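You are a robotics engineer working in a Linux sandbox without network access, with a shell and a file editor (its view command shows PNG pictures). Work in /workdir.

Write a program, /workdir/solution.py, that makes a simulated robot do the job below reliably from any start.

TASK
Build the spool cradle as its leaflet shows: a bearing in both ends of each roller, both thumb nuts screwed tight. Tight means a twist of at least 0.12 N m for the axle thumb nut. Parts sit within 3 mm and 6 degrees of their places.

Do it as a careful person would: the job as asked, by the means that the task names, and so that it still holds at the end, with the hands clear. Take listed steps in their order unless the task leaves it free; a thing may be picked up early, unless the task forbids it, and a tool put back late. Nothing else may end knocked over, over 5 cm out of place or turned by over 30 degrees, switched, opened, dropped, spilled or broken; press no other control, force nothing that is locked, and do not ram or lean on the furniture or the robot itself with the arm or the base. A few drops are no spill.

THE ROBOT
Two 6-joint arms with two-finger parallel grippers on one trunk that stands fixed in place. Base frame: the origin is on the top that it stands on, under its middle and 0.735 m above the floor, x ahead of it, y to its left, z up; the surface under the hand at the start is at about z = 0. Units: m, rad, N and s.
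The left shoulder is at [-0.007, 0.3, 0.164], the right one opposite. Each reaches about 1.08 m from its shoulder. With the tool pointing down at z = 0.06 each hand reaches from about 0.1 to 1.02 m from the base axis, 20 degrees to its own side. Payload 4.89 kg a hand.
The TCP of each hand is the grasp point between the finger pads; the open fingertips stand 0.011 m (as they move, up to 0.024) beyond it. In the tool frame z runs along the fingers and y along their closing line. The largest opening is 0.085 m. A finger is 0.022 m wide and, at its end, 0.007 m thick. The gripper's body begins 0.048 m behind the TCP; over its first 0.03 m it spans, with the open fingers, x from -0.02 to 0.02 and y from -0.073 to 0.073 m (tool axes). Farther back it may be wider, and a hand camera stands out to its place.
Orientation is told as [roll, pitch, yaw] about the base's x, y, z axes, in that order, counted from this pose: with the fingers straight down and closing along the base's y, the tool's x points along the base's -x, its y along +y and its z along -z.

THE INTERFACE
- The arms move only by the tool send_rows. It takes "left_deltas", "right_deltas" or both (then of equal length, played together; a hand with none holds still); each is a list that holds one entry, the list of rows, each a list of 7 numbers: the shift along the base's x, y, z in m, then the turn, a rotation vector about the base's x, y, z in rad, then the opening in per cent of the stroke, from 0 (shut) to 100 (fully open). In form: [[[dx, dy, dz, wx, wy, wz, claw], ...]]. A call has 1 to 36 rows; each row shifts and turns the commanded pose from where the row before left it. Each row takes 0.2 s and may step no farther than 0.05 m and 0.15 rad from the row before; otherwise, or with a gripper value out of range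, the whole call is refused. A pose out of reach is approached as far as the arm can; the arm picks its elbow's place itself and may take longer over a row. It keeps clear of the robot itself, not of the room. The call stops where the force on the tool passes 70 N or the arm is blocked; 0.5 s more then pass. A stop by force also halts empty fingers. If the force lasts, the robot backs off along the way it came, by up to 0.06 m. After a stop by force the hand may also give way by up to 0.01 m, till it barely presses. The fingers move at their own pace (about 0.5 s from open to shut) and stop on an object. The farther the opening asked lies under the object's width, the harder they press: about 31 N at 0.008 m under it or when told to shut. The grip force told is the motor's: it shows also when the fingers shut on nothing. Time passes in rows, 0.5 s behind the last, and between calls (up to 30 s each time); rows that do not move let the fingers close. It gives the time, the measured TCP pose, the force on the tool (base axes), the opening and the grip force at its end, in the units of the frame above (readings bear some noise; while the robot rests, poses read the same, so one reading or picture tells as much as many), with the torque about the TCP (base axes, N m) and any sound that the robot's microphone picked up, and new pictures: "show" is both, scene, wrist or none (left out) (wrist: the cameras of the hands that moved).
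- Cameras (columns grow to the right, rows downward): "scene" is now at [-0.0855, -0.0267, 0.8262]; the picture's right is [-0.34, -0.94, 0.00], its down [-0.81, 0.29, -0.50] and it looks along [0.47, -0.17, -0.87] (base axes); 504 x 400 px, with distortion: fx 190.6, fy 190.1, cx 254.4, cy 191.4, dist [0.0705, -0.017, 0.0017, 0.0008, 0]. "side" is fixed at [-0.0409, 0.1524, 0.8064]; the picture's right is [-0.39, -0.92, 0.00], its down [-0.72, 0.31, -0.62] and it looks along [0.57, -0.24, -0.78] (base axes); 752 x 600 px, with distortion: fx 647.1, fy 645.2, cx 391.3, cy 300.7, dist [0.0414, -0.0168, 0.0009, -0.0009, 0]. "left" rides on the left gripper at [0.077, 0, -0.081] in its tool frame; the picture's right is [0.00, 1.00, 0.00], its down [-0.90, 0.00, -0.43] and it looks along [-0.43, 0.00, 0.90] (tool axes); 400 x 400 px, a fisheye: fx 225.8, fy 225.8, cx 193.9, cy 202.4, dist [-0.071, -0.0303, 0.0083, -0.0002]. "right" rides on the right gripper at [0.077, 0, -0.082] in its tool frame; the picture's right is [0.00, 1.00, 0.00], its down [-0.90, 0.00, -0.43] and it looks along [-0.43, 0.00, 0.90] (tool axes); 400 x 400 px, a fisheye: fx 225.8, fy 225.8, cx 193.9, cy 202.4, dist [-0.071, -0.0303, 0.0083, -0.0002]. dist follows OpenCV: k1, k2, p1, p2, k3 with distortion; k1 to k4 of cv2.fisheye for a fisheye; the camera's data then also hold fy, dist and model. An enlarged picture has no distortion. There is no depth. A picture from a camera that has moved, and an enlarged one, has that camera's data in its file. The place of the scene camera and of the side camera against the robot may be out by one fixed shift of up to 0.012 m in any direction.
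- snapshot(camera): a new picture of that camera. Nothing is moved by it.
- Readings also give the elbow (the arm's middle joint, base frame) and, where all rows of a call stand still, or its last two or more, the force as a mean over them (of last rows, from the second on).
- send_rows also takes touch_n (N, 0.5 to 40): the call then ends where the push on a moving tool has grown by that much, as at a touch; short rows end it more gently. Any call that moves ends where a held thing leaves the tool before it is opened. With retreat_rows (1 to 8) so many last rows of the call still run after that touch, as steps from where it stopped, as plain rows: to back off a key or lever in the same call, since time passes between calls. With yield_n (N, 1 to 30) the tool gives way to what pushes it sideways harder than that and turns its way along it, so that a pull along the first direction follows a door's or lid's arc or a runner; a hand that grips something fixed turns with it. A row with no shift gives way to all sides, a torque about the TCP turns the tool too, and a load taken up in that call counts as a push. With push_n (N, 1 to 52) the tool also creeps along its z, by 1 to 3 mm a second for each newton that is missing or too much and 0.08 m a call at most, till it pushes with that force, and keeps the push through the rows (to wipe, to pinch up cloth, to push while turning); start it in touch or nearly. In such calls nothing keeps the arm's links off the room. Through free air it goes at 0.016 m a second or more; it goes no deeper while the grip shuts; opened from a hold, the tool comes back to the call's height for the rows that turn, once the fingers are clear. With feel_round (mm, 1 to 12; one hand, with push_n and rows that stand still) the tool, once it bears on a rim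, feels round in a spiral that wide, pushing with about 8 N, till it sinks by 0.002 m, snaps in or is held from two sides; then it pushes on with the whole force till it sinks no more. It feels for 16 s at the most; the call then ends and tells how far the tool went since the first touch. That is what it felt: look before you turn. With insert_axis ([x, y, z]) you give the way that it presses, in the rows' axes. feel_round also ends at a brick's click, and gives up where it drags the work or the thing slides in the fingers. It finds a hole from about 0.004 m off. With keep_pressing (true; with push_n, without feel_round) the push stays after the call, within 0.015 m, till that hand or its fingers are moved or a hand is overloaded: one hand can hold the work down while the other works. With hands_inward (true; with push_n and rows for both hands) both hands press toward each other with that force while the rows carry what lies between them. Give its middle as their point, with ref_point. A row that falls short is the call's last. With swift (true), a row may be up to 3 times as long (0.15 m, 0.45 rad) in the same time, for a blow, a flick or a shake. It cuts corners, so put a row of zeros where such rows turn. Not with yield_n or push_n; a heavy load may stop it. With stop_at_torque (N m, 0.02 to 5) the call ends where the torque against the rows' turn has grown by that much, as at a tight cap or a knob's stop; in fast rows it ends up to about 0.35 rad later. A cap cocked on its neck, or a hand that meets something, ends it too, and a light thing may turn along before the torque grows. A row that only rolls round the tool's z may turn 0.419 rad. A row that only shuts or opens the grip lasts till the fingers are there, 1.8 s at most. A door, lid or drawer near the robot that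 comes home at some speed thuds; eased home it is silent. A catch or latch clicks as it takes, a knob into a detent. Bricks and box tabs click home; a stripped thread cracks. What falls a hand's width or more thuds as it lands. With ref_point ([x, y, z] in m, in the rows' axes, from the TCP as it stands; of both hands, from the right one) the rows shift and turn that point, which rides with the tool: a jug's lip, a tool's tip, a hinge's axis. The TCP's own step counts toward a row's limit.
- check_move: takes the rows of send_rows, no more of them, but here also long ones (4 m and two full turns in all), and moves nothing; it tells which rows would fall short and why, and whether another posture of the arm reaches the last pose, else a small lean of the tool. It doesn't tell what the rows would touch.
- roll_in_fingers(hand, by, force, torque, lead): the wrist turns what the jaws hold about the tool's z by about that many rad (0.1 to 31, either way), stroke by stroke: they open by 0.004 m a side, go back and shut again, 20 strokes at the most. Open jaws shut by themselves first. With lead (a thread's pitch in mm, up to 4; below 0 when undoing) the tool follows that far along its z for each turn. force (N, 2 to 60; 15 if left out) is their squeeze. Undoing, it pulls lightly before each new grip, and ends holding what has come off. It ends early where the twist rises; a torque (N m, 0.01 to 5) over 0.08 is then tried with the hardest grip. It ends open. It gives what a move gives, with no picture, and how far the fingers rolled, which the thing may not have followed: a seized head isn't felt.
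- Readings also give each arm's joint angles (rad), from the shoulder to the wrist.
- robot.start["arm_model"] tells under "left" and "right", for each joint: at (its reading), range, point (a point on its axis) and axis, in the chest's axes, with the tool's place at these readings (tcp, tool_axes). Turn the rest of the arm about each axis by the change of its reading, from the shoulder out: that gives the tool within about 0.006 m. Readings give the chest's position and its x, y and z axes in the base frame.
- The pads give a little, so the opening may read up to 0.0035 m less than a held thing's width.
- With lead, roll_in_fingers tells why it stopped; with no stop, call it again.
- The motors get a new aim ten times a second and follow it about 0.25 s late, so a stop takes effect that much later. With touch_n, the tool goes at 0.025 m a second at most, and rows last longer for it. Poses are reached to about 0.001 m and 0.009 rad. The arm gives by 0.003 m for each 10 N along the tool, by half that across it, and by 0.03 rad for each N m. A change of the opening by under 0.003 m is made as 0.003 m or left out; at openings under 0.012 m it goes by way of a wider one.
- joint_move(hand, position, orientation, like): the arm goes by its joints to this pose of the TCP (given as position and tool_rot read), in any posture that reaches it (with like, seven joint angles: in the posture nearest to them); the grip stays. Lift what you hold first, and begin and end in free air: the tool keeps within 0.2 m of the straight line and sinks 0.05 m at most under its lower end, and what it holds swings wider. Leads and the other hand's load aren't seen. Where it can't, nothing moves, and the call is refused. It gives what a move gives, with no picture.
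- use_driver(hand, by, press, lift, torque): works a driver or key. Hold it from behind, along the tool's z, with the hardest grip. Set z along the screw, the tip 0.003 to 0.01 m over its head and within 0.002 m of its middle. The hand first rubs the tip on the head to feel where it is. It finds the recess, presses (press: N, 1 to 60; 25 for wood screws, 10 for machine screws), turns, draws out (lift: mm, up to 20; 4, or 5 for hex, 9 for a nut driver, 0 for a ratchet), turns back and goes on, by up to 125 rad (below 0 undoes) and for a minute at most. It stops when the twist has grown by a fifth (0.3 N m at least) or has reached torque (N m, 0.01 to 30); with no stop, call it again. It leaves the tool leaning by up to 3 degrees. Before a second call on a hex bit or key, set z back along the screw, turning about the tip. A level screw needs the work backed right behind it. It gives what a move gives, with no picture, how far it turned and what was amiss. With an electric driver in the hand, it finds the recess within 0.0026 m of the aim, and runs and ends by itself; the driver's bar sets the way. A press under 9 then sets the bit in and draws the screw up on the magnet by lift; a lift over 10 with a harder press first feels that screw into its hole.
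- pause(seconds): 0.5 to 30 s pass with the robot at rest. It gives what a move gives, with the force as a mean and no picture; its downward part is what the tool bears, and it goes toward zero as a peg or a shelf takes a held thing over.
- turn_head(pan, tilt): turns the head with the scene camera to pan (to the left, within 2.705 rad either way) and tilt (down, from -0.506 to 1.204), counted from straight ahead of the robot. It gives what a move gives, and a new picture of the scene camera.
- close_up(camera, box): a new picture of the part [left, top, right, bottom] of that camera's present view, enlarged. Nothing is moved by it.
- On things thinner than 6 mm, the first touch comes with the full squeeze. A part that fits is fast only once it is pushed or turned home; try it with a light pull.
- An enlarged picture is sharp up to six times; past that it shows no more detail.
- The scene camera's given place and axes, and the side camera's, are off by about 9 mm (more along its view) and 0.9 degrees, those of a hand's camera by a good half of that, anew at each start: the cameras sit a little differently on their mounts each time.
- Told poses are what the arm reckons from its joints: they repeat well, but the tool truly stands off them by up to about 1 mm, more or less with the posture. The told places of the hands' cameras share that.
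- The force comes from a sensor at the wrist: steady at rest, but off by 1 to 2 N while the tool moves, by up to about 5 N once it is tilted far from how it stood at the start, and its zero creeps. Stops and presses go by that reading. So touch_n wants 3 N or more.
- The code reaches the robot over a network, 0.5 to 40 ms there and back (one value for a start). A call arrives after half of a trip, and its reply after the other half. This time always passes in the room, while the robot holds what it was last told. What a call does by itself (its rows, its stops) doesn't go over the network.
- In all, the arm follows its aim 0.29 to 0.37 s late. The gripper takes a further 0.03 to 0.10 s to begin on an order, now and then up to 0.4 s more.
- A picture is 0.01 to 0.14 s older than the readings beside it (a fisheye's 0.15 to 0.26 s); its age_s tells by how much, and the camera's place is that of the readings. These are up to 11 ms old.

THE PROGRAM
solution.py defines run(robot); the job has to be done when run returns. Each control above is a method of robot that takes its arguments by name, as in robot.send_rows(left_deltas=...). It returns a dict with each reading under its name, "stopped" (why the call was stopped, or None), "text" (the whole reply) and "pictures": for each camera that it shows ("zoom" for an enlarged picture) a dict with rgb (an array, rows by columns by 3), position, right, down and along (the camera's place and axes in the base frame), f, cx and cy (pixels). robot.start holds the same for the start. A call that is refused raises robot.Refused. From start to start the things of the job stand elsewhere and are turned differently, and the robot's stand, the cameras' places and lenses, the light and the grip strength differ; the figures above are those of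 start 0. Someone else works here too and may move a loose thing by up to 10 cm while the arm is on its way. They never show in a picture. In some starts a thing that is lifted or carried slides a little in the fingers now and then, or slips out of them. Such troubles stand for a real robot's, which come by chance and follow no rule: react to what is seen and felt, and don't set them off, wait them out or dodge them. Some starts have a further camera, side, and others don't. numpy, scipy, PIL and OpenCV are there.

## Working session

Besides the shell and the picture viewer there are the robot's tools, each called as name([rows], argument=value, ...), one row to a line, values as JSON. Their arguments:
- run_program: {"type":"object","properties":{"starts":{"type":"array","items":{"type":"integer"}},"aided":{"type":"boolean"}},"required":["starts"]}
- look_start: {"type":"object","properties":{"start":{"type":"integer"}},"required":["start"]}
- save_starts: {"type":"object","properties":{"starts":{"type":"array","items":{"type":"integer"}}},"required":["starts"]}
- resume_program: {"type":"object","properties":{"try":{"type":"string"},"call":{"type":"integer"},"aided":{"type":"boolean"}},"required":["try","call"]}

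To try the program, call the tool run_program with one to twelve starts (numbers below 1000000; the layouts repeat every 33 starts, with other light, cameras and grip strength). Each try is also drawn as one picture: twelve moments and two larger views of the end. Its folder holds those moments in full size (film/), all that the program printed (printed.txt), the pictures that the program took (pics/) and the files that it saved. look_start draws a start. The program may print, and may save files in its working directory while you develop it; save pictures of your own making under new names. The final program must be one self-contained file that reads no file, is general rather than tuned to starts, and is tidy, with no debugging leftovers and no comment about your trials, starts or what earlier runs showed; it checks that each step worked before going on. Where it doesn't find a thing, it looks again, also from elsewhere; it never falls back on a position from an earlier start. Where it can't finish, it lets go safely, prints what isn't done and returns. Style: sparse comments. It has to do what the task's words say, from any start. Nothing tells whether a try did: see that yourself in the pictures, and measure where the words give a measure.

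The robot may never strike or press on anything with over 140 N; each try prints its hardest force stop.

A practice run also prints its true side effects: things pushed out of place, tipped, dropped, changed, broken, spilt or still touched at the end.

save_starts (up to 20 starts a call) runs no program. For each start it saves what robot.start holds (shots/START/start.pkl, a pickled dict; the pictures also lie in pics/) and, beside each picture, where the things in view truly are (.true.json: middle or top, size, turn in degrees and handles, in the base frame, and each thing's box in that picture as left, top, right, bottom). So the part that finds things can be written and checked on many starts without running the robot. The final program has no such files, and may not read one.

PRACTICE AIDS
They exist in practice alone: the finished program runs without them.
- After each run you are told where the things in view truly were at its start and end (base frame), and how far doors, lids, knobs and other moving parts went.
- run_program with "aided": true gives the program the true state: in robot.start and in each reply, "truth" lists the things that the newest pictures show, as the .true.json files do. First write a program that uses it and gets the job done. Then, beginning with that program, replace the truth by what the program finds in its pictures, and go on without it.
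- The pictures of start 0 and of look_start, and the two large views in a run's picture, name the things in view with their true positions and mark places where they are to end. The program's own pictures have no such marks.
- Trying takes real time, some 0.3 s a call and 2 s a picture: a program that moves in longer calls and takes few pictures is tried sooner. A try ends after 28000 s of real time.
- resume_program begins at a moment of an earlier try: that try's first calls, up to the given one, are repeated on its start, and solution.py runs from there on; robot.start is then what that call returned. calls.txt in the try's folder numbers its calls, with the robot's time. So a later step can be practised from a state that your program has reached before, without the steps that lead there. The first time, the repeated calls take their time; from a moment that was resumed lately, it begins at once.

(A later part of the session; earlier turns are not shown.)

```bash
cd /workdir; cat dev/p2_see.py
```

```text
# ---------------------------------------------------------------- measuring in pictures

GREY, ORANGE, GREEN, BRASS = np.array([[0.4, 0.4, 0.2], [1, -1, 0], [0, 1, -1], [1, 0, -1]], np.float32)

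# Where an edge shows, by how far its normal faces the eye.
ALL, NEAR, FAR, BEYOND = (-2, 2), (0.4, 2), (-2, -0.35), (-2, -0.001)

# The tint falls along the normals, or goes either way at a glossy edge.
Edge = namedtuple("Edge", "points normals tint glossy side")
Fit = namedtuple("Fit", "pos rot support")


def ring(radius, z, tint, at=ZERO, glossy=False, side=ALL, hole=False):
    normals = heading(np.linspace(0, 2 * np.pi, 48, endpoint=False))
    return Edge(at + z * UP + radius * normals, -normals if hole else normals, tint, glossy, side)


def plate(length, width, corner, z, tint):
    points, normals = [], []
    for k in range(4):
        half = np.array([length, width] if k % 2 == 0 else [width, length]) / 2 - corner
        side = np.linspace(-half[1], half[1], int(half[1] / 0.0015))
        angles = np.r_[0 * side, np.radians([15, 35, 55, 75])]
        centres = np.c_[half[0] + 0 * angles, np.r_[side, [half[1]] * 4], z + 0 * angles]
        points.append(spin(k * np.pi / 2).apply(centres + corner * heading(angles)))
        normals.append(heading(angles + k * np.pi / 2))
    return Edge(np.vstack(points), np.vstack(normals), tint, False, BEYOND)


class View:
    """A picture of the hand's camera, placed by the TCP, the camera's told axes and the arm's bearing."""

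    def __init__(self, picture, tcp, told, bearing, mount):
        self.picture, self.rgb = picture, picture["rgb"].astype(np.float32)
        self.tcp, self.told, self.bearing = tcp, told, bearing
        self.free = np.zeros(self.rgb.shape[:2], np.uint8)
        self.free[4:-4, 4:-4] = 1
        self.correct(mount)

    def correct(self, mount):
        """The mount holds the camera's place from the TCP, its turn off the told axes, and the arm's tilt."""
        turned = Rot.from_rotvec(spin(self.bearing).apply(flat(mount[6:]))) * self.told
        self.eye = self.tcp + turned.apply(mount[:3])
        self.axes = (turned * Rot.from_rotvec(mount[3:6])).as_matrix()

    def project(self, points):
        lens, ray = self.picture, (points - self.eye) @ self.axes
        if "dist" in lens:
            off = np.hypot(ray[..., 0], ray[..., 1]) + 1e-12
            angle = np.arctan2(off, ray[..., 2])
            scale = angle * np.polyval([*lens["dist"][3::-1], 1], angle ** 2) / off
        else:
            scale = 1 / ray[..., 2]
        return ray[..., :2] * scale[..., None] * [lens["f"], lens.get("fy", lens["f"])] + [lens["cx"], lens["cy"]]

    def cover(self, corners):
        """Sets aside what a convex body hides."""
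        cv2.fillConvexPoly(self.free, cv2.convexHull(self.project(corners).clip(-1e4, 1e4).astype(np.int32)), 0)

    def within(self, pixels):
        columns, rows = np.clip(pixels, 0, np.array(self.free.shape[::-1]) - 1).astype(int).T
        return self.free[rows, columns] > 0

    def sample(self, pixels):
        return cv2.remap(self.rgb, pixels.astype(np.float32), None, cv2.INTER_LINEAR, borderMode=cv2.BORDER_REPLICATE)

    def colours(self, points):
        return self.sample(self.project(points))

    def shown(self, edge, pos, rot, solids=()):
        """Which of an edge's points this view shows."""
        points = pos + rot.apply(edge.points)
        sight = self.eye - points
        own = rot.inv().apply(sight)
        facing = (own * edge.normals).sum(1) / np.linalg.norm(own[:, :2], axis=1)
        shown = self.within(self.project(points)) & (facing > edge.side[0]) & (facing < edge.side[1])
        for centre, radius, top in solids:
            nearest = ((centre - points)[:, :2] * sight[:, :2]).sum(1) / (sight[:, :2] ** 2).sum(1)
            share = np.clip(nearest, 0, (top - points[:, 2]) / sight[:, 2])
            gap = np.linalg.norm((points + share[:, None] * sight - centre)[:, :2], axis=1)
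            shown &= (gap > radius + 0.0005) | (points[:, 2] > top - 0.002)
        return shown

    def trace(self, edge, pos, rot, reach, solids=()):
        """Finds an edge near where it is expected: model points, pixels, directions, and the count looked for."""
        shown = self.shown(edge, pos, rot, solids)
        if shown.sum() < 5:
            return np.zeros((0, 3)), np.zeros((0, 2)), np.zeros((0, 2)), 0
        own, normals = edge.points[shown], edge.normals[shown]
        points = pos + rot.apply(own)
        pixels = self.project(points)
        along = self.project(points + 1e-4 * rot.apply(np.cross(UP, normals))) - pixels
        along /= np.linalg.norm(along, axis=1)[:, None]
        across = along[:, ::-1] * [1, -1]
        scale = ((self.project(points + 1e-4 * rot.apply(normals)) - pixels) * across).sum(1) / 1e-4
        across *= np.sign(scale)[:, None]
        span = int(max(4, 2 * reach * np.median(abs(scale)))) + 7
        steps = np.arange(-span, span + 1) / 2
        profile = sum(self.sample((pixels + k * along)[:, None] + across[:, None] * steps[:, None])
                      for k in (-1, 0, 1)) @ edge.tint / 3
        slope = -gaussian_filter1d(profile, 2, axis=1, order=1)
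        slope = abs(slope) if edge.glossy else slope
        best = slope[:, 7:-7].argmax(1) + 7
        before, peak, after = (slope[np.arange(len(best)), best + k] for k in (-1, 0, 1))
        offset = steps[best] + 0.25 * (before - after) / np.minimum(before - 2 * peak + after, -1e-6)
        found = (peak >= np.maximum(before, after)) & (peak > max(0.5, 0.3 * np.median(peak)))
        return own[found], (pixels + across * offset[:, None])[found], across[found], len(own)


def misses(view, traced, pos, rot):
    own, pixels, across, _ = traced
    return ((view.project(pos + own @ rot.as_matrix().T) - pixels) * across).sum(1)


def search(views, shape, pos, rot, shifts, span, solids=(), turns=(0,)):
    """Of these shifts and turns about the vertical, the pose at which a shape's edges show best."""
    score, count = np.zeros((len(turns), len(shifts))), 1
    for view, edge in product(views, shape):
        shown = view.shown(edge, pos, rot, solids)
        count += shown.sum()
        for row, turn in zip(score, turns if shown.any() else ()):
            turned = spin(turn) * rot
            points = pos + turned.apply(edge.points[shown]) + shifts[:, None]
            out = span * turned.apply(edge.normals[shown])
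            inner, outer = view.colours(points - out), view.colours(points + out)
            step = (inner - outer) @ edge.tint / ((inner + outer) @ GREY + 20)
            row += np.tanh(6 * (abs(step) if edge.glossy else step)).sum(1)
    turn, shift = np.unravel_index(score.argmax(), score.shape)
    return Fit(pos + shifts[shift], spin(turns[turn]) * rot, score.max() / count)


def grid(reach, step):
    ticks = np.arange(-reach, reach + step / 2, step)
    return np.array([[x, y, 0.0] for x in ticks for y in ticks])


def fit(views, shape, pos, rot, free, reaches=(0.001, 0.0005, 0.0004), solids=()):
    """Refines a pose; free holds, as rows, the shifts and turns (own axes) that it may make."""
    def posed(amounts):
        change = amounts @ free
        return pos + rot.apply(change[:3]), rot * Rot.from_rotvec(change[3:])

    def errors(amounts):
        pose = posed(amounts)
        return np.concatenate([misses(view, traced, *pose) for view, traced in seen])

    for reach in reaches:
        seen = [(view, view.trace(edge, pos, rot, reach, solids)) for view in views for edge in shape]
        if sum(len(traced[0]) for _, traced in seen) < 12:
            return Fit(pos, rot, 0.0)
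        best = least_squares(errors, np.zeros(len(free)), loss="cauchy", f_scale=max(0.5, 500 * reach), x_scale="jac")
        pos, rot = posed(best.x)
    close = max(1.0, 0.0002 * views[0].picture["f"] / np.linalg.norm(pos - views[0].eye))
    return Fit(pos, rot, (abs(best.fun) < close).sum() / sum(traced[3] for _, traced in seen))


SLIDING, LYING, STANDING, LOOSE = (np.eye(6)[rows] for rows in ([0, 1], [0, 1, 5], [0, 1, 2], [0, 1, 2, 3, 4]))


class Camera:
    """The camera on a hand."""

    def __init__(self, hand):
        self.hand, self.lens = hand, hand.robot.start["pictures"][hand.side]
        told = self.axes_of(self.lens)
        self.seat = hand.rot.inv() * told
        self.mount = np.r_[told.inv().apply(self.lens["position"] - hand.pos), np.zeros(5)]

    @staticmethod
    def axes_of(picture):
        return Rot.from_matrix(np.c_[picture["right"], picture["down"], picture["along"]])

    def view(self, picture, told=None):
        told = self.axes_of(picture) if told is None else told
        return View(picture, self.hand.pos, told, -self.hand.joints[0], self.mount)

    def wide(self):
        return self.view(self.hand.robot.snapshot(camera=self.hand.side)["pictures"][self.hand.side])

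    def look(self, points, margin):
        """An enlarged picture that holds these points."""
        rim = margin * heading(np.arange(8) * np.pi / 4)
        pixels = self.view(self.lens, self.hand.rot * self.seat).project(np.reshape(points, (-1, 1, 3)) + rim)
        size = np.array(self.lens["rgb"].shape[1::-1])
        low, high = np.clip(pixels.min((0, 1)), 0, size - 40), np.clip(pixels.max((0, 1)), 40, size)
        reply = self.hand.robot.close_up(camera=self.hand.side, box=[*map(float, low), *map(float, high)])
        return self.view(reply["pictures"]["zoom"])

    def calibrate(self, views, shape, pos, rot):
        """Finds the mount from several views of a shape on the table whose first edge is its outline."""
        def posed(values):
            for view in views:
                view.correct(self.mount + values[:8])
            return pos + flat(values[8:10]), rot * spin(values[10])

        def errors(values):
            pose = posed(values)
            return np.concatenate([misses(view, traced, *pose) for view, traced in seen] + [values * 20])

        seen, values = [], np.zeros(11)
        for view in views:
            near = search([view], shape[:1], pos, rot, grid(0.03, 0.002), 0.002).pos
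            alone = fit([view], shape[:1], near, rot, np.eye(6)[[0, 1, 2, 5]], (0.005, 0.002, 0.001))
            seen.append((view, view.trace(shape[0], alone.pos, alone.rot, 0.001)))
        for softness, reach in ((3.0, 0.001), (1.0, 0.0008), (0.5, 0.0005), (0.4, 0.0005)):
            values = least_squares(errors, values, loss="cauchy", f_scale=softness, x_scale="jac").x
            pose = posed(values)
            seen = [(view, view.trace(edge, *pose, reach)) for view in views for edge in shape]
        support = min((abs(misses(view, traced, *pose)) < 1.5).sum() / max(traced[3], 1) for view, traced in seen[::len(shape)])
        if support > 0.5:
            self.mount = self.mount + values[:8]
        return Fit(*pose, support)
```

```bash
cd /workdir; cat dev/p3_kit.py
```

```text
# ---------------------------------------------------------------- the kit

# A part's origin is the middle of its underside; hold is how far above that the fingertips take it.
Kind = namedtuple("Kind", "name width height hold shape")
Part = namedtuple("Part", "kind pos rot")

AXLES, AXLE_TOP = [mm(44, 10, 0), mm(-44, 10, 0)], 0.110
SOCKETS, SOCKET_TOP = [mm(15, -15, 0), mm(-15, -15, 0)], 0.026
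OUTLINE = plate(0.1323, 0.0563, 0.0086, 0.008, ORANGE)
CAPPED = OUTLINE._replace(points=OUTLINE.points + mm(0, 0, 91))

FRAME = Kind("frame", 0.056, 0.008, 0.0, [OUTLINE] + [ring(0.003, AXLE_TOP, GREY, at, glossy=True) for at in AXLES])
RACK = Kind("rack", 0.088, 0.005, 0.0, [plate(0.0883, 0.1423, 0.0067, 0.005, GREEN)])
BAR = Kind("brace bar", 0.012, 0.091, 0.057, [
    ring(0.00454, 0.091, GREY, glossy=True), ring(0.006, 0.0895, GREY, glossy=True, side=NEAR)])
BEARING = Kind("bearing", 0.022, 0.007, -0.001, [ring(0.00605, 0.00675, GREY), ring(0.00915, 0.00675, GREY, hole=True)])
ROLLER = Kind("roller", 0.038, 0.072, 0.058, [
    ring(0.019, 0.0715, GREY, glossy=True, side=FAR), ring(0.0185, 0.072, GREY, side=NEAR),
    ring(0.01113, 0.071, GREY, hole=True), ring(0.019, 0.0005, -GREY, side=NEAR)])
SPACER = Kind("spacer", 0.014, 0.008, 0.0015, [
    ring(0.007, 0.0075, GREY, glossy=True, side=FAR), ring(0.007, 0.0003, GREY, glossy=True, side=NEAR),
    ring(0.0042, 0.007, GREY, glossy=True, hole=True)])
CHEEK = Kind("cheek", 0.056, 0.008, 0.0015, [OUTLINE] + [ring(radius, 0.0068, ORANGE, at, side=BEYOND, hole=True)
                                                        for radius, spots in ((0.0042, AXLES), (0.0062, SOCKETS)) for at in spots])
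NUT = Kind("thumb nut", 0.029, 0.014, 0.004, [ring(0.00603, 0.014, BRASS)])

RACKED = [(BAR, mm(x, 50, 5)) for x in (21, -21)] + [(BEARING, mm(x, y, 11)) for y in (-7, -49) for x in (21, -21)]
STEPS = [(kind, at + z * UP) for kind, spots, z in (
    (BAR, SOCKETS, 0.008), (BEARING, AXLES, 0.011), (ROLLER, AXLES, 0.011), (BEARING, AXLES, 0.076),
    (SPACER, AXLES, 0.083), (CHEEK, [ZERO], 0.091), (NUT, AXLES, 0.099)) for at in spots]
LEAFLET_WIDTH, LEAFLET_SLOPE = 0.42, 0.7


def box(xs, ys, zs):
    return np.array([[x, y, z] for x in xs for y in ys for z in zs])


def bulk(kind):
    """Points around a part, in its own axes."""
    if kind in (FRAME, CHEEK, RACK):
        rim = kind.shape[0].points[::4] * [1, 1, 0]
    else:
        rim = kind.width / 2 * heading(np.arange(16) * np.pi / 8)
    tips = [at + AXLE_TOP * UP for at in AXLES] if kind is FRAME else []
    return np.vstack([rim, rim + kind.height * UP, *tips])


def waist(kind):
    return 0.033 if kind is ROLLER else kind.width


def silhouette(kind, lying):
    """A round part's outline from above, about the point under its middle; lying, it runs along x."""
    tint, glossy = {NUT.name: (-BRASS, False), ROLLER.name: (-GREY, False)}.get(kind.name, (GREY, True))
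    if not lying:
        return ring(0.49 * kind.width, kind.height, tint, glossy=glossy)
    return plate(kind.height, waist(kind), 0.001, kind.width / 2, tint)._replace(glossy=glossy, side=ALL)


def same_way(plate, known):
    """A plate that looks much alike both ways round, turned the way that it was known to be."""
    if plate and known and (plate.rot * known.rot.inv()).magnitude() > np.pi / 2:
        return plate._replace(rot=plate.rot * spin(np.pi))
    return plate or known


def solids_of(part):
    """Upright cylinders (centre, radius, top) that fill a part."""
    kind = part.kind
    if kind is RACK:
        spots = [(mm(x, y, 0), 0.024, 0.005) for x in (-22, 22) for y in (-49, -16, 16, 49)]
        spots += [(flat(at), 0.01, 0.02 if kind is BAR else 0.011) for kind, at in RACKED]
    elif kind is FRAME or kind is CHEEK:
        spots = [(mm(x, y, 0), 0.015, 0.008) for x in np.linspace(-52, 52, 7) for y in (-14, 14)]
        if kind is FRAME:
            spots += [(at, 0.004, AXLE_TOP) for at in AXLES] + [(at, 0.0093, SOCKET_TOP) for at in SOCKETS]
    else:
        spots = [(ZERO, kind.width / 2, kind.height)]
    return [(part.pos + part.rot.apply(at), radius, part.pos[2] + top) for at, radius, top in spots]


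# ---------------------------------------------------------------- finding the parts

class Plan:
    """The table as seen from above, at a pixel a millimetre; what stands tall is voted out among the views."""

    def __init__(self, views, height=0.007):
        self.views = views
        self.points = np.dstack(np.broadcast_arrays(*np.meshgrid(np.arange(90, 800), np.arange(-400, 190)), 1000 * height)) / 1000
        layers = self.layers(self.points)
        self.table = np.median(layers[::8, ::8], (0, 1, 2))
        self.rgb = np.median(layers, -2) / self.table
        self.grey = np.log(self.rgb @ GREY + 0.05)
        self.hull = np.log((layers[..., -2, :] / self.table) @ GREY + 0.05)
        self.open = np.ones(self.grey.shape, bool)

    def layers(self, points):
        """The colours that the four nearest views show at these points, sorted."""
        colours = np.stack([view.colours(points) for view in self.views], -2)
        ranges = np.stack([np.linalg.norm(points - view.eye, axis=-1) for view in self.views], -1)
        ranges += colours.max(-1) < 6
        return np.sort(np.take_along_axis(colours, ranges.argsort(-1)[..., :4, None], -2), -2)

    @staticmethod
    def share(rgb, channel):
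        """By how much one channel stands out from the other two."""
        return (rgb[..., channel] - np.delete(rgb, channel, -1).max(-1)) / (rgb.sum(-1) + 0.3)

    @staticmethod
    def around(image, inner, outer):
        radius = np.hypot(*np.mgrid[-30:31, -30:31])
        kernel = (radius >= inner) & (radius <= outer)
        return cv2.filter2D(image.astype(np.float32), -1, kernel / kernel.sum())

    def claim(self, centre, radius):
        self.open &= np.linalg.norm((self.points - centre)[..., :2], axis=-1) > radius

    def line(self, near, slant, length):
        """The clearest straight edge of this length that runs about along x: its middle and its turn."""
        best, found = 0.45, None
        colour = cv2.GaussianBlur(np.log(self.rgb + 0.05).astype(np.float32), (0, 0), 1.5)
        own = np.dstack(np.broadcast_arrays(*np.meshgrid(np.arange(-420, 420, 4), np.arange(-110, 110)), 0)) / 1000
        for angle in np.radians(np.arange(-slant, slant + 0.1, 0.5)):
            points = near + own @ spin(angle).as_matrix().T
            pixels = ((points - self.points[0, 0])[..., :2] * 1000).astype(np.float32)
            turned = cv2.remap(colour, pixels, None, cv2.INTER_LINEAR, borderMode=cv2.BORDER_REPLICATE)
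            step = np.tanh(abs(turned[4:] - turned[:-4]).max(-1) / 0.1)
            score = cv2.blur(step, (int(length / 0.004), 1), borderType=cv2.BORDER_CONSTANT)
            row, column = np.unravel_index(score.argmax(), score.shape)
            if score[row, column] > best:
                best, found = score[row, column], (points[row + 2, column], spin(angle))
        return found

    def bounds(self):
        """The table's edge and the leaflet's foot."""
        return self.line(mm(450, 120, 0), 8, 0.6), self.line(mm(450, -310, 0), 35, LEAFLET_WIDTH)

    def confine(self, edge, foot):
        """Sets aside what lies past the table's edge and on the leaflet."""
        if edge:
            self.open &= ((self.points - edge[0]) @ edge[1].as_matrix())[..., 1] < 0.002
        if foot:
            x, y, z = np.moveaxis((self.points - foot[0]) @ foot[1].as_matrix(), -1, 0)
            self.open &= (y > np.minimum(z - 0.004, 0.02)) | (abs(x) > LEAFLET_WIDTH / 2 - y + z)

    def slab(self, inside, outside, length, width):
        """The best place and turn for a rectangle that is filled with one mask and bordered by none of another."""
        inside, outside = (cv2.resize((mask * self.open).astype(np.float32), None, fx=0.5, fy=0.5,
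                                      interpolation=cv2.INTER_AREA) for mask in (inside, outside))
        y, x = np.mgrid[-48:49, -48:49] * 0.002
        best, found = 0.6, None
        for angle in np.radians(np.arange(0, 180, 3)):
            out = np.maximum(abs(x * np.cos(angle) + y * np.sin(angle)) - length / 2,
                             abs(y * np.cos(angle) - x * np.sin(angle)) - width / 2)
            body, border = out < 0, (out > 0) & (out < 0.008)
            score = cv2.filter2D(inside, -1, body / body.sum()) - cv2.filter2D(outside, -1, border / border.sum())
            row, column = np.unravel_index(score.argmax(), score.shape)
            if score[row, column] > best:
                best, found = score[row, column], (flat(self.points[2 * row, 2 * column]), spin(angle))
        if found:
            own = abs((self.points - found[0]) @ found[1].as_matrix())
            self.open &= (own[..., 0] > length / 2 + 0.003) | (own[..., 1] > width / 2 + 0.003)
        return found

    def way_round(self, place, spots, mark):
        """Of a plate's two turns, the one at which its spots are marked more; and how much they are."""
        mark = cv2.dilate(mark.astype(np.float32), np.ones((9, 9)))
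        turns, marks = [place[1], place[1] * spin(np.pi)], []
        for turn in turns:
            pixels = np.round((place[0] + turn.apply(spots) - self.points[0, 0])[:, :2] * 1000).astype(int)
            marks.append(mark[tuple(np.clip(pixels[:, ::-1], 0, np.array(mark.shape) - 1).T)].mean())
        return max(marks), turns[int(np.argmax(marks))]

    def plates(self):
        """The frame and the cheek, which shows holes where the frame has axles."""
        red = self.share(self.rgb, 0) > 0.15
        slabs = [self.slab(np.maximum(red, 0.5 * (self.grey < -0.5)), red, 0.132, 0.056) for _ in range(2)]
        slabs = [slab for slab in slabs if slab]
        glow = np.log(self.rgb[..., 0] + 0.2)
        holes = self.around(glow, 7, 10) - self.around(glow, 0, 3)
        slabs.sort(key=lambda slab: self.way_round(slab, AXLES, holes)[0])
        marks = [(FRAME, SOCKETS, -self.around(glow, 0, 7)), (CHEEK, AXLES + SOCKETS, holes)]
        found = [Part(kind, slab[0], self.way_round(slab, spots, mark)[1]) for slab, (kind, spots, mark) in zip(slabs, marks)]
        return found + [None] * (2 - len(found))

    def rack(self):
        green = self.share(self.rgb, 1)
        slab = self.slab(green > 0.12, green > 0.12, 0.088, 0.142)
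        spots = [at for kind, at in RACKED if kind is BEARING]
        return slab and Part(RACK, slab[0], self.way_round(slab, spots, -self.around(green, 0, 10))[1])

    def patches(self, kind):
        """Places that stand out in a round part's colour and size, however it lies; with how much they do."""
        blue = self.share(self.rgb, 2).clip(0)
        tone = 3 * blue if kind is NUT else -self.grey if kind is ROLLER else np.log(self.rgb[..., 2] + 0.3) - 3 * blue
        tone, score = cv2.resize(tone.astype(np.float32), None, fx=0.5, fy=0.5, interpolation=cv2.INTER_AREA), -1
        spot = np.dstack(np.broadcast_arrays(*np.mgrid[-32:33, -32:33][::-1], 0)) * 0.002
        for angle in np.arange(0, np.pi, 0.4 * kind.width / max(kind.width, 1.5 * kind.height)):
            own = (spot @ spin(angle).as_matrix())[..., :2]
            out = abs(own) - [kind.height / 2, kind.width / 2]
            areas = [out.max(-1) < 0] + [(abs(out[..., k] - 0.005) < 0.003) & (out[..., 1 - k] < 0) & (way * own[..., k] > 0)
                                         for k in (0, 1) for way in (1, -1)]
            body, *borders = (cv2.filter2D(tone, -1, area / area.sum()) for area in areas)
            along, across = body - np.maximum(*borders[:2]), body - np.maximum(*borders[2:])
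            score = np.maximum(score, 0.6 * across + 0.4 * np.minimum(along, across))
        found = []
        for _ in range(3):
            best = np.unravel_index(np.where(self.open[::2, ::2], score, -1).argmax(), score.shape)
            found.append((score[best], self.points[::2, ::2][best]))
            self.claim(found[-1][1], max(kind.width, kind.height) / 2 + 0.006)
        return found

    def rounds(self):
        """The round parts that stand on the table, the clearest of each kind first."""
        around, grey, blue = self.around, self.grey, np.maximum(self.share(self.rgb, 2), 0)
        scores = [(NUT, 0.1, around(blue, 7, 13) - around(blue, 17, 22)),
                  (ROLLER, 0.4, around(self.hull, 22, 28) - np.maximum(around(self.hull, 0, 9), around(self.hull, 9, 18))),
                  (SPACER, 0.15, around(grey, 4, 6.5) - np.maximum(around(grey, 0, 2.5), around(grey, 9, 12))),
                  (BEARING, 0.15, np.minimum(around(grey, 13, 16), around(grey, 4, 5.5) + 0.1) - around(grey, 6.5, 9))]
        found = []
        for kind, least, score in scores:
            for _ in range(4):
                best = np.unravel_index(np.where(self.open, score, -1).argmax(), score.shape)
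                if score[best] < least:
                    break
                found.append(Part(kind, flat(self.points[best]), LEVEL))
                self.claim(self.points[best], kind.width / 2 + (0.025 if kind is ROLLER else 0.006))
        return found
```

```bash
cd /workdir; cat -n dev/p4_job.py | sed -n 1,330p
```

```text
     1	# ---------------------------------------------------------------- the job
     2	
     3	CLEAR = 0.128
     4	SURVEY = [mm(x, y, 250) for x, y in ((580, -50), (400, -50), (220, -50), (220, -210), (400, -210), (580, -210))]
     5	SIDEWAYS = -np.pi / 2
     6	LEAD, TURN, TIGHT = 0.00125, 4.6, 0.14
     7	SCOOP = 0.8
     8	TRIES = 8
     9	
    10	# The spot is where the fingertips go.
    11	Stance = namedtuple("Stance", "spot yaw pitch")
    12	# A part out of place: the spot is under its middle, and one that lies has an axis.
    13	Stray = namedtuple("Stray", "kind spot axis")
    14	
    15	
    16	class Builder:
    17	    def __init__(self, robot):
    18	        self.robot = robot
    19	        self.hand = Hand(robot, "left")
    20	        self.camera = Camera(self.hand)
    21	        self.frame = self.rack = self.edge = self.leaflet = None
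    22	        self.loose, self.tried, self.built = [], [], []
    23	        self.held = self.grip = self.begun = None
    24	
    25	    # ------------------------------------------------ knowing where things are
    26	
    27	    @property
    28	    def capped(self):
    29	        return any(kind is CHEEK for kind, _ in self.built)
    30	
    31	    def on_frame(self, at):
    32	        return self.frame.pos + self.frame.rot.apply(at)
    33	
    34	    def cradle(self, frame=None):
    35	        frame = frame or self.frame
    36	        mounted = [Part(kind, frame.pos + frame.rot.apply(at), frame.rot) for kind, at in self.built]
    37	        return [solid for part in [frame] + mounted for solid in solids_of(part)]
    38	
    39	    def obstacles(self, but=None):
    40	        parts = [part for part in self.loose + [self.rack] if part and (but is None or apart(part.pos, but) > 0.012)]
    41	        return self.cradle() + [solid for part in parts for solid in solids_of(part)]
    42	
    43	    def clearance(self, points, solids):
    44	        """How far points of the hand stay from the things on and around the table."""
    45	        gaps = [points[:, 0].min() - 0.09, 0.82 - points[points[:, 2] < 0.2, 0].max(initial=0)]
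    46	        for centre, radius, top in solids:
    47	            gaps.append(np.maximum(np.hypot(*(points - centre).T[:2]) - radius, points[:, 2] - top).min())
    48	        if self.leaflet:
    49	            x, y, z = self.leaflet[1].inv().apply(points - flat(self.leaflet[0])).T
    50	            gaps.append(np.maximum(0.8 * (y + LEAFLET_SLOPE * z), abs(x) - LEAFLET_WIDTH / 2).min() - 0.005)
    51	        return min(gaps)
    52	
    53	    def roomiest(self, stances, opening, solids):
    54	        """Of the stances within reach, the one in which the hand has the most room; and that room."""
    55	        points, best, chosen = skin(opening), -np.inf, (None, -np.inf)
    56	        for spot, yaw, pitch in stances:
    57	            rot, pivot = Rot.from_rotvec(leaning(yaw, pitch)) * spin(yaw), tips(opening, pitch)
    58	            tcp = spot - rot.apply(pivot)
    59	            if pitch and not self.hand.manages(tcp, rot):
    60	                continue
    61	            room = self.clearance(tcp + rot.apply(points), [solid for solid in solids if apart(solid[0], spot) < 0.1 + solid[2] * 1.5])
    62	            # The hand had best lean with the camera up and away from the leaflet.
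    63	            merit = min(room, 0.015) + (np.sign(pitch) * (0.004 + 0.003 * np.sin(yaw)) if pitch else -0.001 * abs(yaw - SIDEWAYS))
    64	            if merit > best:
    65	                best, chosen = merit, (Stance(spot, yaw, pitch), room)
    66	        return chosen
    67	
    68	    def scan(self, shift=ZERO):
    69	        views = []
    70	        for pos in SURVEY:
    71	            self.hand.travel(pos + shift, SIDEWAYS, pos[2])
    72	            views.append(self.camera.wide())
    73	        return views
    74	
    75	    def survey(self, views):
    76	        """Finds the cradle and whatever may be a part; each of those gets a close look before it is taken."""
    77	        for view in views:
    78	            view.correct(self.camera.mount)
    79	        plan, cheek = Plan(views), None
    80	        edge, foot = plan.bounds()
    81	        self.edge, self.leaflet = edge or self.edge, foot or self.leaflet
    82	        plan.confine(self.edge, self.leaflet)
    83	        if self.capped:
    84	            sparse = CAPPED._replace(points=CAPPED.points[::5], normals=CAPPED.normals[::5], side=ALL)
    85	            frame = Part(FRAME, *search(views, [sparse], *self.frame[1:], grid(0.12, 0.005), 0.004, (), np.arange(-0.8, 0.81, 0.1))[:2])
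    86	            for centre, radius, _ in solids_of(frame):
    87	                plan.claim(centre, radius + 0.002)
    88	        else:
    89	            frame, cheek = plan.plates()
    90	        self.frame = same_way(frame, self.frame) if self.built else frame
    91	        if self.frame is None:
    92	            raise Mishap("the frame is not to be seen")
    93	        self.rack = same_way(plan.rack(), self.rack) if self.built else plan.rack()
    94	        stood = [part for part in self.loose if part.kind is BAR and part.pos[2] < 0.002]
    95	        racked = [Part(kind, self.rack.pos + self.rack.rot.apply(at), LEVEL) for kind, at in RACKED] if self.rack else []
    96	        self.loose = stood + racked + plan.rounds() + [cheek] * bool(cheek)
    97	        return views
    98	
    99	    def start(self):
   100	        """Puts the other arm out of the way, finds the parts and calibrates the camera on the frame."""
   101	        other = Hand(self.robot, "right")
   102	        other.go(at_height(other.pos, 0.42))
   103	        other.go(mm(480, -140, 860), lean=np.array([0, -1.3, 0]))
   104	        surveyed = self.survey(self.scan())
   105	        for _ in range(3):
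   106	            views = []
   107	            for yaw, z, out in ((-3, 0.15, 0.04), (-1, 0.15, 0.04), (1, 0.15, 0.04), (1, 0.26, 0.03), (-1, 0.26, 0.03),
   108	                                (-3, 0.26, 0.03), (-3, 0.2, 0.09), (-3, 0.2, -0.02)):
   109	                self.hand.travel(self.frame.pos + z * UP + out * heading(yaw), yaw, 0.15)
   110	                views.append(self.camera.look(self.on_frame(bulk(FRAME)), 0.022))
   111	            pos, rot, support = self.camera.calibrate(views, FRAME.shape, *self.frame[1:])
   112	            surveyed = self.survey(surveyed if support > 0.5 else self.scan())
   113	            if support > 0.5 and apart(pos, self.frame.pos) < 0.01 and (rot * self.frame.rot.inv()).magnitude() < 0.2:
   114	                self.frame = Part(FRAME, pos, rot)
   115	                return
   116	        raise Mishap("the camera could not be calibrated on the frame")
   117	
   118	    def look(self, points, margin):
   119	        """A close view without what the fingers and their load hide."""
   120	        hand, view = self.hand, self.camera.look(points, margin)
   121	        half, tip = hand.opening / 2, tip_length(hand.opening)
   122	        for side in (1, -1):
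   123	            view.cover(hand.point(box((-0.012, 0.012), (side * half, side * (half + 0.008)), (-tip - 0.001, 0.015))))
   124	            view.cover(hand.point(box((-0.021, 0.021), (side * (half + 0.002), side * 0.075), (0.025, 0.05))))
   125	        view.cover(hand.point(box((-0.021, 0.021), (-0.075, 0.075), (0.048, 0.06))))
   126	        if self.held:
   127	            view.cover(hand.point(self.held.pos + self.held.rot.apply(1.1 * bulk(self.held.kind))))
   128	        return view
   129	
   130	    def see_frame(self, yaw, height):
   131	        """Measures the cradle afresh from above."""
   132	        stand = 0.055 * heading(yaw)
   133	        if self.held and self.held.kind is CHEEK:
   134	            stand += 0.07 * max(heading(yaw + np.pi / 2), heading(yaw - np.pi / 2), key=lambda way: way[1])
   135	        self.hand.travel(self.frame.pos + stand + height * UP, yaw, height)
   136	        pos, rot, support = self.fit_frame([self.look(self.on_frame(bulk(FRAME)), 0.022)])
   137	        if support < 0.65:
   138	            raise Mishap("the frame is not where it was")
   139	        self.frame = Part(FRAME, pos, rot)
   140	
   141	    def fit_frame(self, views):
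   142	        outline = [CAPPED if self.capped else OUTLINE]
   143	        pos, rot, _ = search(views, outline, *self.frame[1:], grid(0.02, 0.002), 0.002, self.cradle(), np.arange(-0.4, 0.41, 0.04))
   144	        if self.capped:
   145	            # Until a nut clamps it, the cheek rocks on the spacers.
   146	            _, y, z = hinge = mm(0, 10, 95)
   147	            ways = np.vstack([LYING, [0, z, -y, 1, 0, 0]])
   148	            pos, rot, support = fit(views, outline, pos, rot, ways, (0.004, 0.003, 0.0015, 0.0007, 0.0005))
   149	            level = spin(swing_twist(rot)[1])
   150	            return Fit(flat(pos + rot.apply(hinge) - level.apply(hinge)), level, support)
   151	        solids = self.cradle(Part(FRAME, pos, rot))
   152	        pos, rot, _ = fit(views, outline, pos, rot, LYING, (0.003, 0.002, 0.001), solids)
   153	        pos, rot, _ = fit(views, FRAME.shape, pos, rot, LYING, (0.001, 0.0007, 0.0005), solids)
   154	        return Fit(pos, rot, fit(views, outline, pos, rot, LYING, (0.0005,), solids).support)
   155	
   156	    def see(self, part, reach):
   157	        """Measures a part that stands about where it is thought to."""
   158	        kind, pos, rot = part
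   159	        views = [self.look(pos + rot.apply(bulk(kind)), reach + 0.003)]
   160	        if kind is CHEEK:
   161	            pos, rot, _ = search(views, kind.shape, pos, rot, grid(reach, 0.0012), 0.0012)
   162	            found = fit(views, kind.shape, pos, rot, LYING, (0.004, 0.002, 0.0007, 0.0005))
   163	            if found.support < 0.6:
   164	                found = fit(views, kind.shape, *found[:2], np.eye(6), (0.006, 0.004, 0.002, 0.001, 0.0005))
   165	        else:
   166	            pos, rot, _ = search(views, kind.shape, pos, rot, grid(reach, 0.0005), 0.0004)
   167	            found = fit(views, kind.shape, pos, rot, SLIDING, (0.0006, 0.0004, 0.0003))
   168	        return Part(kind, found.pos, found.rot) if found.support > 0.5 else None
   169	
   170	    def see_held(self):
   171	        """Measures how the part sits in the fingers."""
   172	        hand, (kind, at, turn) = self.hand, self.held
   173	        pos, rot = hand.point(at), hand.rot * turn
   174	        views = [self.camera.look(pos + rot.apply(bulk(kind)), 0.01)]
   175	        # Seen from one side, a shift along the fingers looks much like one across them; the first is the likelier.
   176	        slides = np.arange(-max(0.014, 0.3 * kind.height), 0.01, 0.0002)
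   177	        pos = search(views, kind.shape, pos, rot, hand.rot.apply(slides[:, None] * UP), 0.0004).pos
   178	        if kind is BAR:
   179	            self.held = Part(kind, hand.rot.inv().apply(pos - hand.pos), turn)
   180	            return
   181	        ways = turn.inv().apply([[0, 1, 0], [0, 0, 1], [-kind.height, 0, 0]])
   182	        found = fit(views, kind.shape, pos, rot, np.c_[ways, [ZERO, ZERO, ways[0]]], (0.0008, 0.0004, 0.0003))
   183	        loose = fit(views, kind.shape, *found[:2], np.eye(6) if kind is CHEEK else LOOSE, (0.002, 0.001, 0.0005, 0.0003))
   184	        if kind is CHEEK or loose.support > found.support + 0.15:
   185	            found = loose
   186	        if found.support < 0.4:
   187	            raise Mishap("the %s does not sit right in the fingers" % kind.name)
   188	        at, turn = hand.rot.inv().apply(found.pos - hand.pos), hand.rot.inv() * found.rot
   189	        lean, yaw = swing_twist(turn)
   190	        top = at + turn.apply(kind.height * UP)
   191	        turn = Rot.from_rotvec([0, lean[1] * (abs(lean[1]) > 0.02), 0]) * spin(yaw)
   192	        self.held = Part(kind, top * [1, kind is CHEEK, 1] - turn.apply(kind.height * UP), turn)
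   193	
   194	    def inspect(self, part):
   195	        """Hovers over a part that may be there; gives it as seen, if it is."""
   196	        hover = CLEAR + tip_length(part.kind.width)
   197	        self.hand.travel(at_height(part.pos, hover), self.stance_for(part)[0].yaw, hover, opening=part.kind.width + 0.012)
   198	        return self.see(part, 0.006)
   199	
   200	    def muster(self, kind, seat):
   201	        """Tells whether all parts of a kind that are yet to be fitted stand where they can be taken."""
   202	        doubtful = [part for part in self.loose if part.kind is kind]
   203	        seen = list(filter(None, map(self.inspect, doubtful)))
   204	        due = sum(other is kind for other, _ in STEPS[len(self.built):])
   205	        if len(seen) < due:
   206	            # One may have dropped onto its own place.
   207	            at = at_height(seat, AXLE_TOP - 0.002) if kind in (BEARING, NUT) else seat
   208	            seen = [*filter(None, [self.inspect(Part(kind, self.on_frame(at), self.frame.rot))]), *seen]
   209	        self.loose = seen + [part for part in self.loose if part.kind is not kind]
   210	        return len(seen) >= due
   211	
   212	    def stray(self, kind, views):
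   213	        """Looks for a round part that has fallen over or onto something."""
   214	        solids, places = self.obstacles(), []
   215	        summit = max([0] + [top for _, radius, top in self.cradle() if radius > 0.0145])
   216	        for height in [0.007, 0.02] + [summit + kind.height] * bool(summit > 0.05 > kind.height):
   217	            plan = Plan(views, height)
   218	            plan.confine(self.edge, self.leaflet)
   219	            plan.open &= (plan.points[..., 0] > 0.115) & (plan.points[..., 1] > -0.35)
   220	            for centre, radius, top in solids:
   221	                if top > max(height - 0.008, 0.009) and (height < 0.05 or top > summit):
   222	                    plan.claim(centre, radius + 0.002)
   223	            for part in self.loose:
   224	                for hole in AXLES + SOCKETS if part.kind is CHEEK else [ZERO]:
   225	                    plan.claim(part.pos + part.rot.apply(hole), 0.009)
   226	            places += plan.patches(kind)
   227	        best, found, looked = 0.7, None, []
   228	        for contrast, place in sorted(places, key=lambda place: -place[0]):
   229	            if contrast < 0.15 or any(np.linalg.norm(place - other) < 0.02 for other in looked):
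   230	                continue
   231	            looked.append(place)
   232	            floor = max([0] + [top for centre, radius, top in solids if apart(centre, place) < radius and top < place[2] + 0.002])
   233	            stray, match = self.see_stray(kind, at_height(place, floor))
   234	            merit = match + 0.4 * (contrast - 0.3) - 0.05 * sum(apart(stray.spot, spot) < 0.01 for spot in self.tried)
   235	            if merit > best:
   236	                best, found = merit, stray
   237	        return found
   238	
   239	    def see_stray(self, kind, spot):
   240	        """Looks at a spot from straight above; gives the stray that matches best, and how well."""
   241	        height = CLEAR + 0.025
   242	        self.hand.travel(at_height(spot, height) + 0.077 * heading(np.pi / 2), np.pi / 2, height, opening=0.06)
   243	        size, reach, step = max(kind.width, kind.height), 0.004 + 0.4 * kind.width, 0.06 * kind.width
   244	        views = [self.look([spot, spot + kind.width * UP], size / 2 + reach + 0.005)]
   245	        upright, lying = (search(views, [silhouette(kind, lies)], spot, LEVEL, grid(reach, step), 1.3 * step, (), turns)
   246	                          for lies, turns in ((False, [0]), (True, np.arange(0, np.pi, 3 * step / size))))
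   247	        if kind is not BAR and upright.support > min(lying.support, 0.85):
   248	            return Stray(kind, upright.pos, None), upright.support
   249	        return Stray(kind, lying.pos, swing_twist(lying.rot)[1]), lying.support
   250	
   251	    # ------------------------------------------------ handling
   252	
   253	    def holding(self):
   254	        return self.held is not None and self.hand.opening > 0.7 * self.grip
   255	
   256	    def grasp(self, part, width):
   257	        hand = self.hand
   258	        hand.move(opening=0, rest=2)
   259	        if not -0.003 < hand.opening - width < 0.0045:
   260	            hand.move(opening=width + 0.008, rest=2)
   261	            raise Mishap("the fingers missed the %s" % part.kind.name)
   262	        at = hand.rot.inv().apply(part.pos - hand.pos)
   263	        self.held, self.grip = Part(part.kind, at * [1, width != part.kind.width, 1], hand.rot.inv() * part.rot), width
   264	
   265	    def let_go(self):
   266	        self.hand.ease()
   267	        self.hand.move(opening=self.grip + 0.008, rest=2)
   268	        self.held = None
   269	
   270	    def underside(self):
   271	        """Points around the fingertips and their load, in the hand's axes."""
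   272	        load = [self.held.pos + self.held.rot.apply(bulk(self.held.kind))] if self.held else []
   273	        return np.vstack([tips(self.hand.opening, 1), tips(self.hand.opening, -1), *load])
   274	
   275	    def rise(self, clear=CLEAR):
   276	        """Lifts the fingers and their load to this height."""
   277	        hand = self.hand
   278	        height = clear - hand.aim_rot.apply(self.underside())[:, 2].min()
   279	        hand.go(at_height(hand.aim, max(hand.aim[2], min(height, hand.ceiling(hand.aim)))), step=0.02)
   280	
   281	    def square(self, rot, point, spare=-0.1):
   282	        """The yaws at which the fingers close along the y axis of something that is turned so."""
   283	        low, high = self.hand.yaws(point)[[0, -1]] + [spare, -spare]
   284	        return [yaw for yaw in swing_twist(rot)[1] + np.pi * np.arange(-2, 3) if low < yaw < high]
   285	
   286	    def stance_for(self, part):
   287	        """How to take a part, and whether it can be fitted from that hold."""
   288	        kind, pos, rot = part
   289	        spot, solids = at_height(pos, max(pos[2] + kind.hold, 0.0015)), self.obstacles(but=pos)
   290	        yaws = fitting = self.hand.yaws(pos)
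   291	        shifts = [0]
   292	        if kind is CHEEK:
   293	            yaws, shifts = self.square(rot, pos), [0, 0.025, -0.025, 0.048, -0.048]
   294	            turn, ends = swing_twist(self.frame.rot * rot.inv())[1], self.square(self.frame.rot, self.frame.pos)
   295	            fitting = [yaw for yaw in yaws if any(abs(wrap(yaw + turn - end)) < 1 for end in ends)]
   296	        plain, room = self.roomiest([(spot, yaw, 0) for yaw in fitting], kind.width + 0.012, solids)
   297	        if room < 0.001:
   298	            stances = [(spot + rot.apply([shift, 0, 0]), yaw, pitch) for pitch in (0, 0.35, 0.6, -0.35) for shift in shifts for yaw in yaws]
   299	            awkward, more = self.roomiest(stances, kind.width + 0.012, solids)
   300	            if more > room + 0.002:
   301	                return awkward, False
   302	        return plain, True
   303	
   304	    def reach(self, stance, width):
   305	        """Lowers the open fingers into a stance until they touch; gives by how much they fall short."""
   306	        hand, (spot, yaw, pitch) = self.hand, stance
   307	        pivot = tips(width, pitch)
   308	        hand.go(at_height(spot, CLEAR), yaw, ZERO, opening=width + 0.012, pivot=pivot, rest=1 * (not pitch))
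   309	        if pitch:
   310	            hand.go(None, lean=leaning(yaw, pitch), pivot=pivot, rest=1)
   311	        return hand.lower(spot[2], 5, pivot) - spot[2]
   312	
   313	    def pick(self, kind):
   314	        """Takes a part; tells whether it can be fitted from that hold."""
   315	        parts = [part for part in self.loose if part.kind is kind]
   316	        for part in sorted(parts, key=lambda part: sum(apart(part.pos, spot) < 0.01 for spot in self.tried)):
   317	            self.tried.append(part.pos)
   318	            seen = self.inspect(part)
   319	            if seen:
   320	                break
   321	        else:
   322	            raise Mishap("no %s is to be seen" % kind.name)
   323	        stance, plain = self.stance_for(seen)
   324	        if self.reach(stance, kind.width) > 0.002:
   325	            raise Mishap("the fingers met something beside the %s" % kind.name)
   326	        near = self.see(seen, 0.004)
   327	        if near is None:
   328	            raise Mishap("the %s is not between the fingers" % kind.name)
   329	        self.hand.settle(stance.spot + flat(near.pos - seen.pos), pivot=tips(kind.width, stance.pitch))
   330	        self.grasp(near, kind.width)
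```

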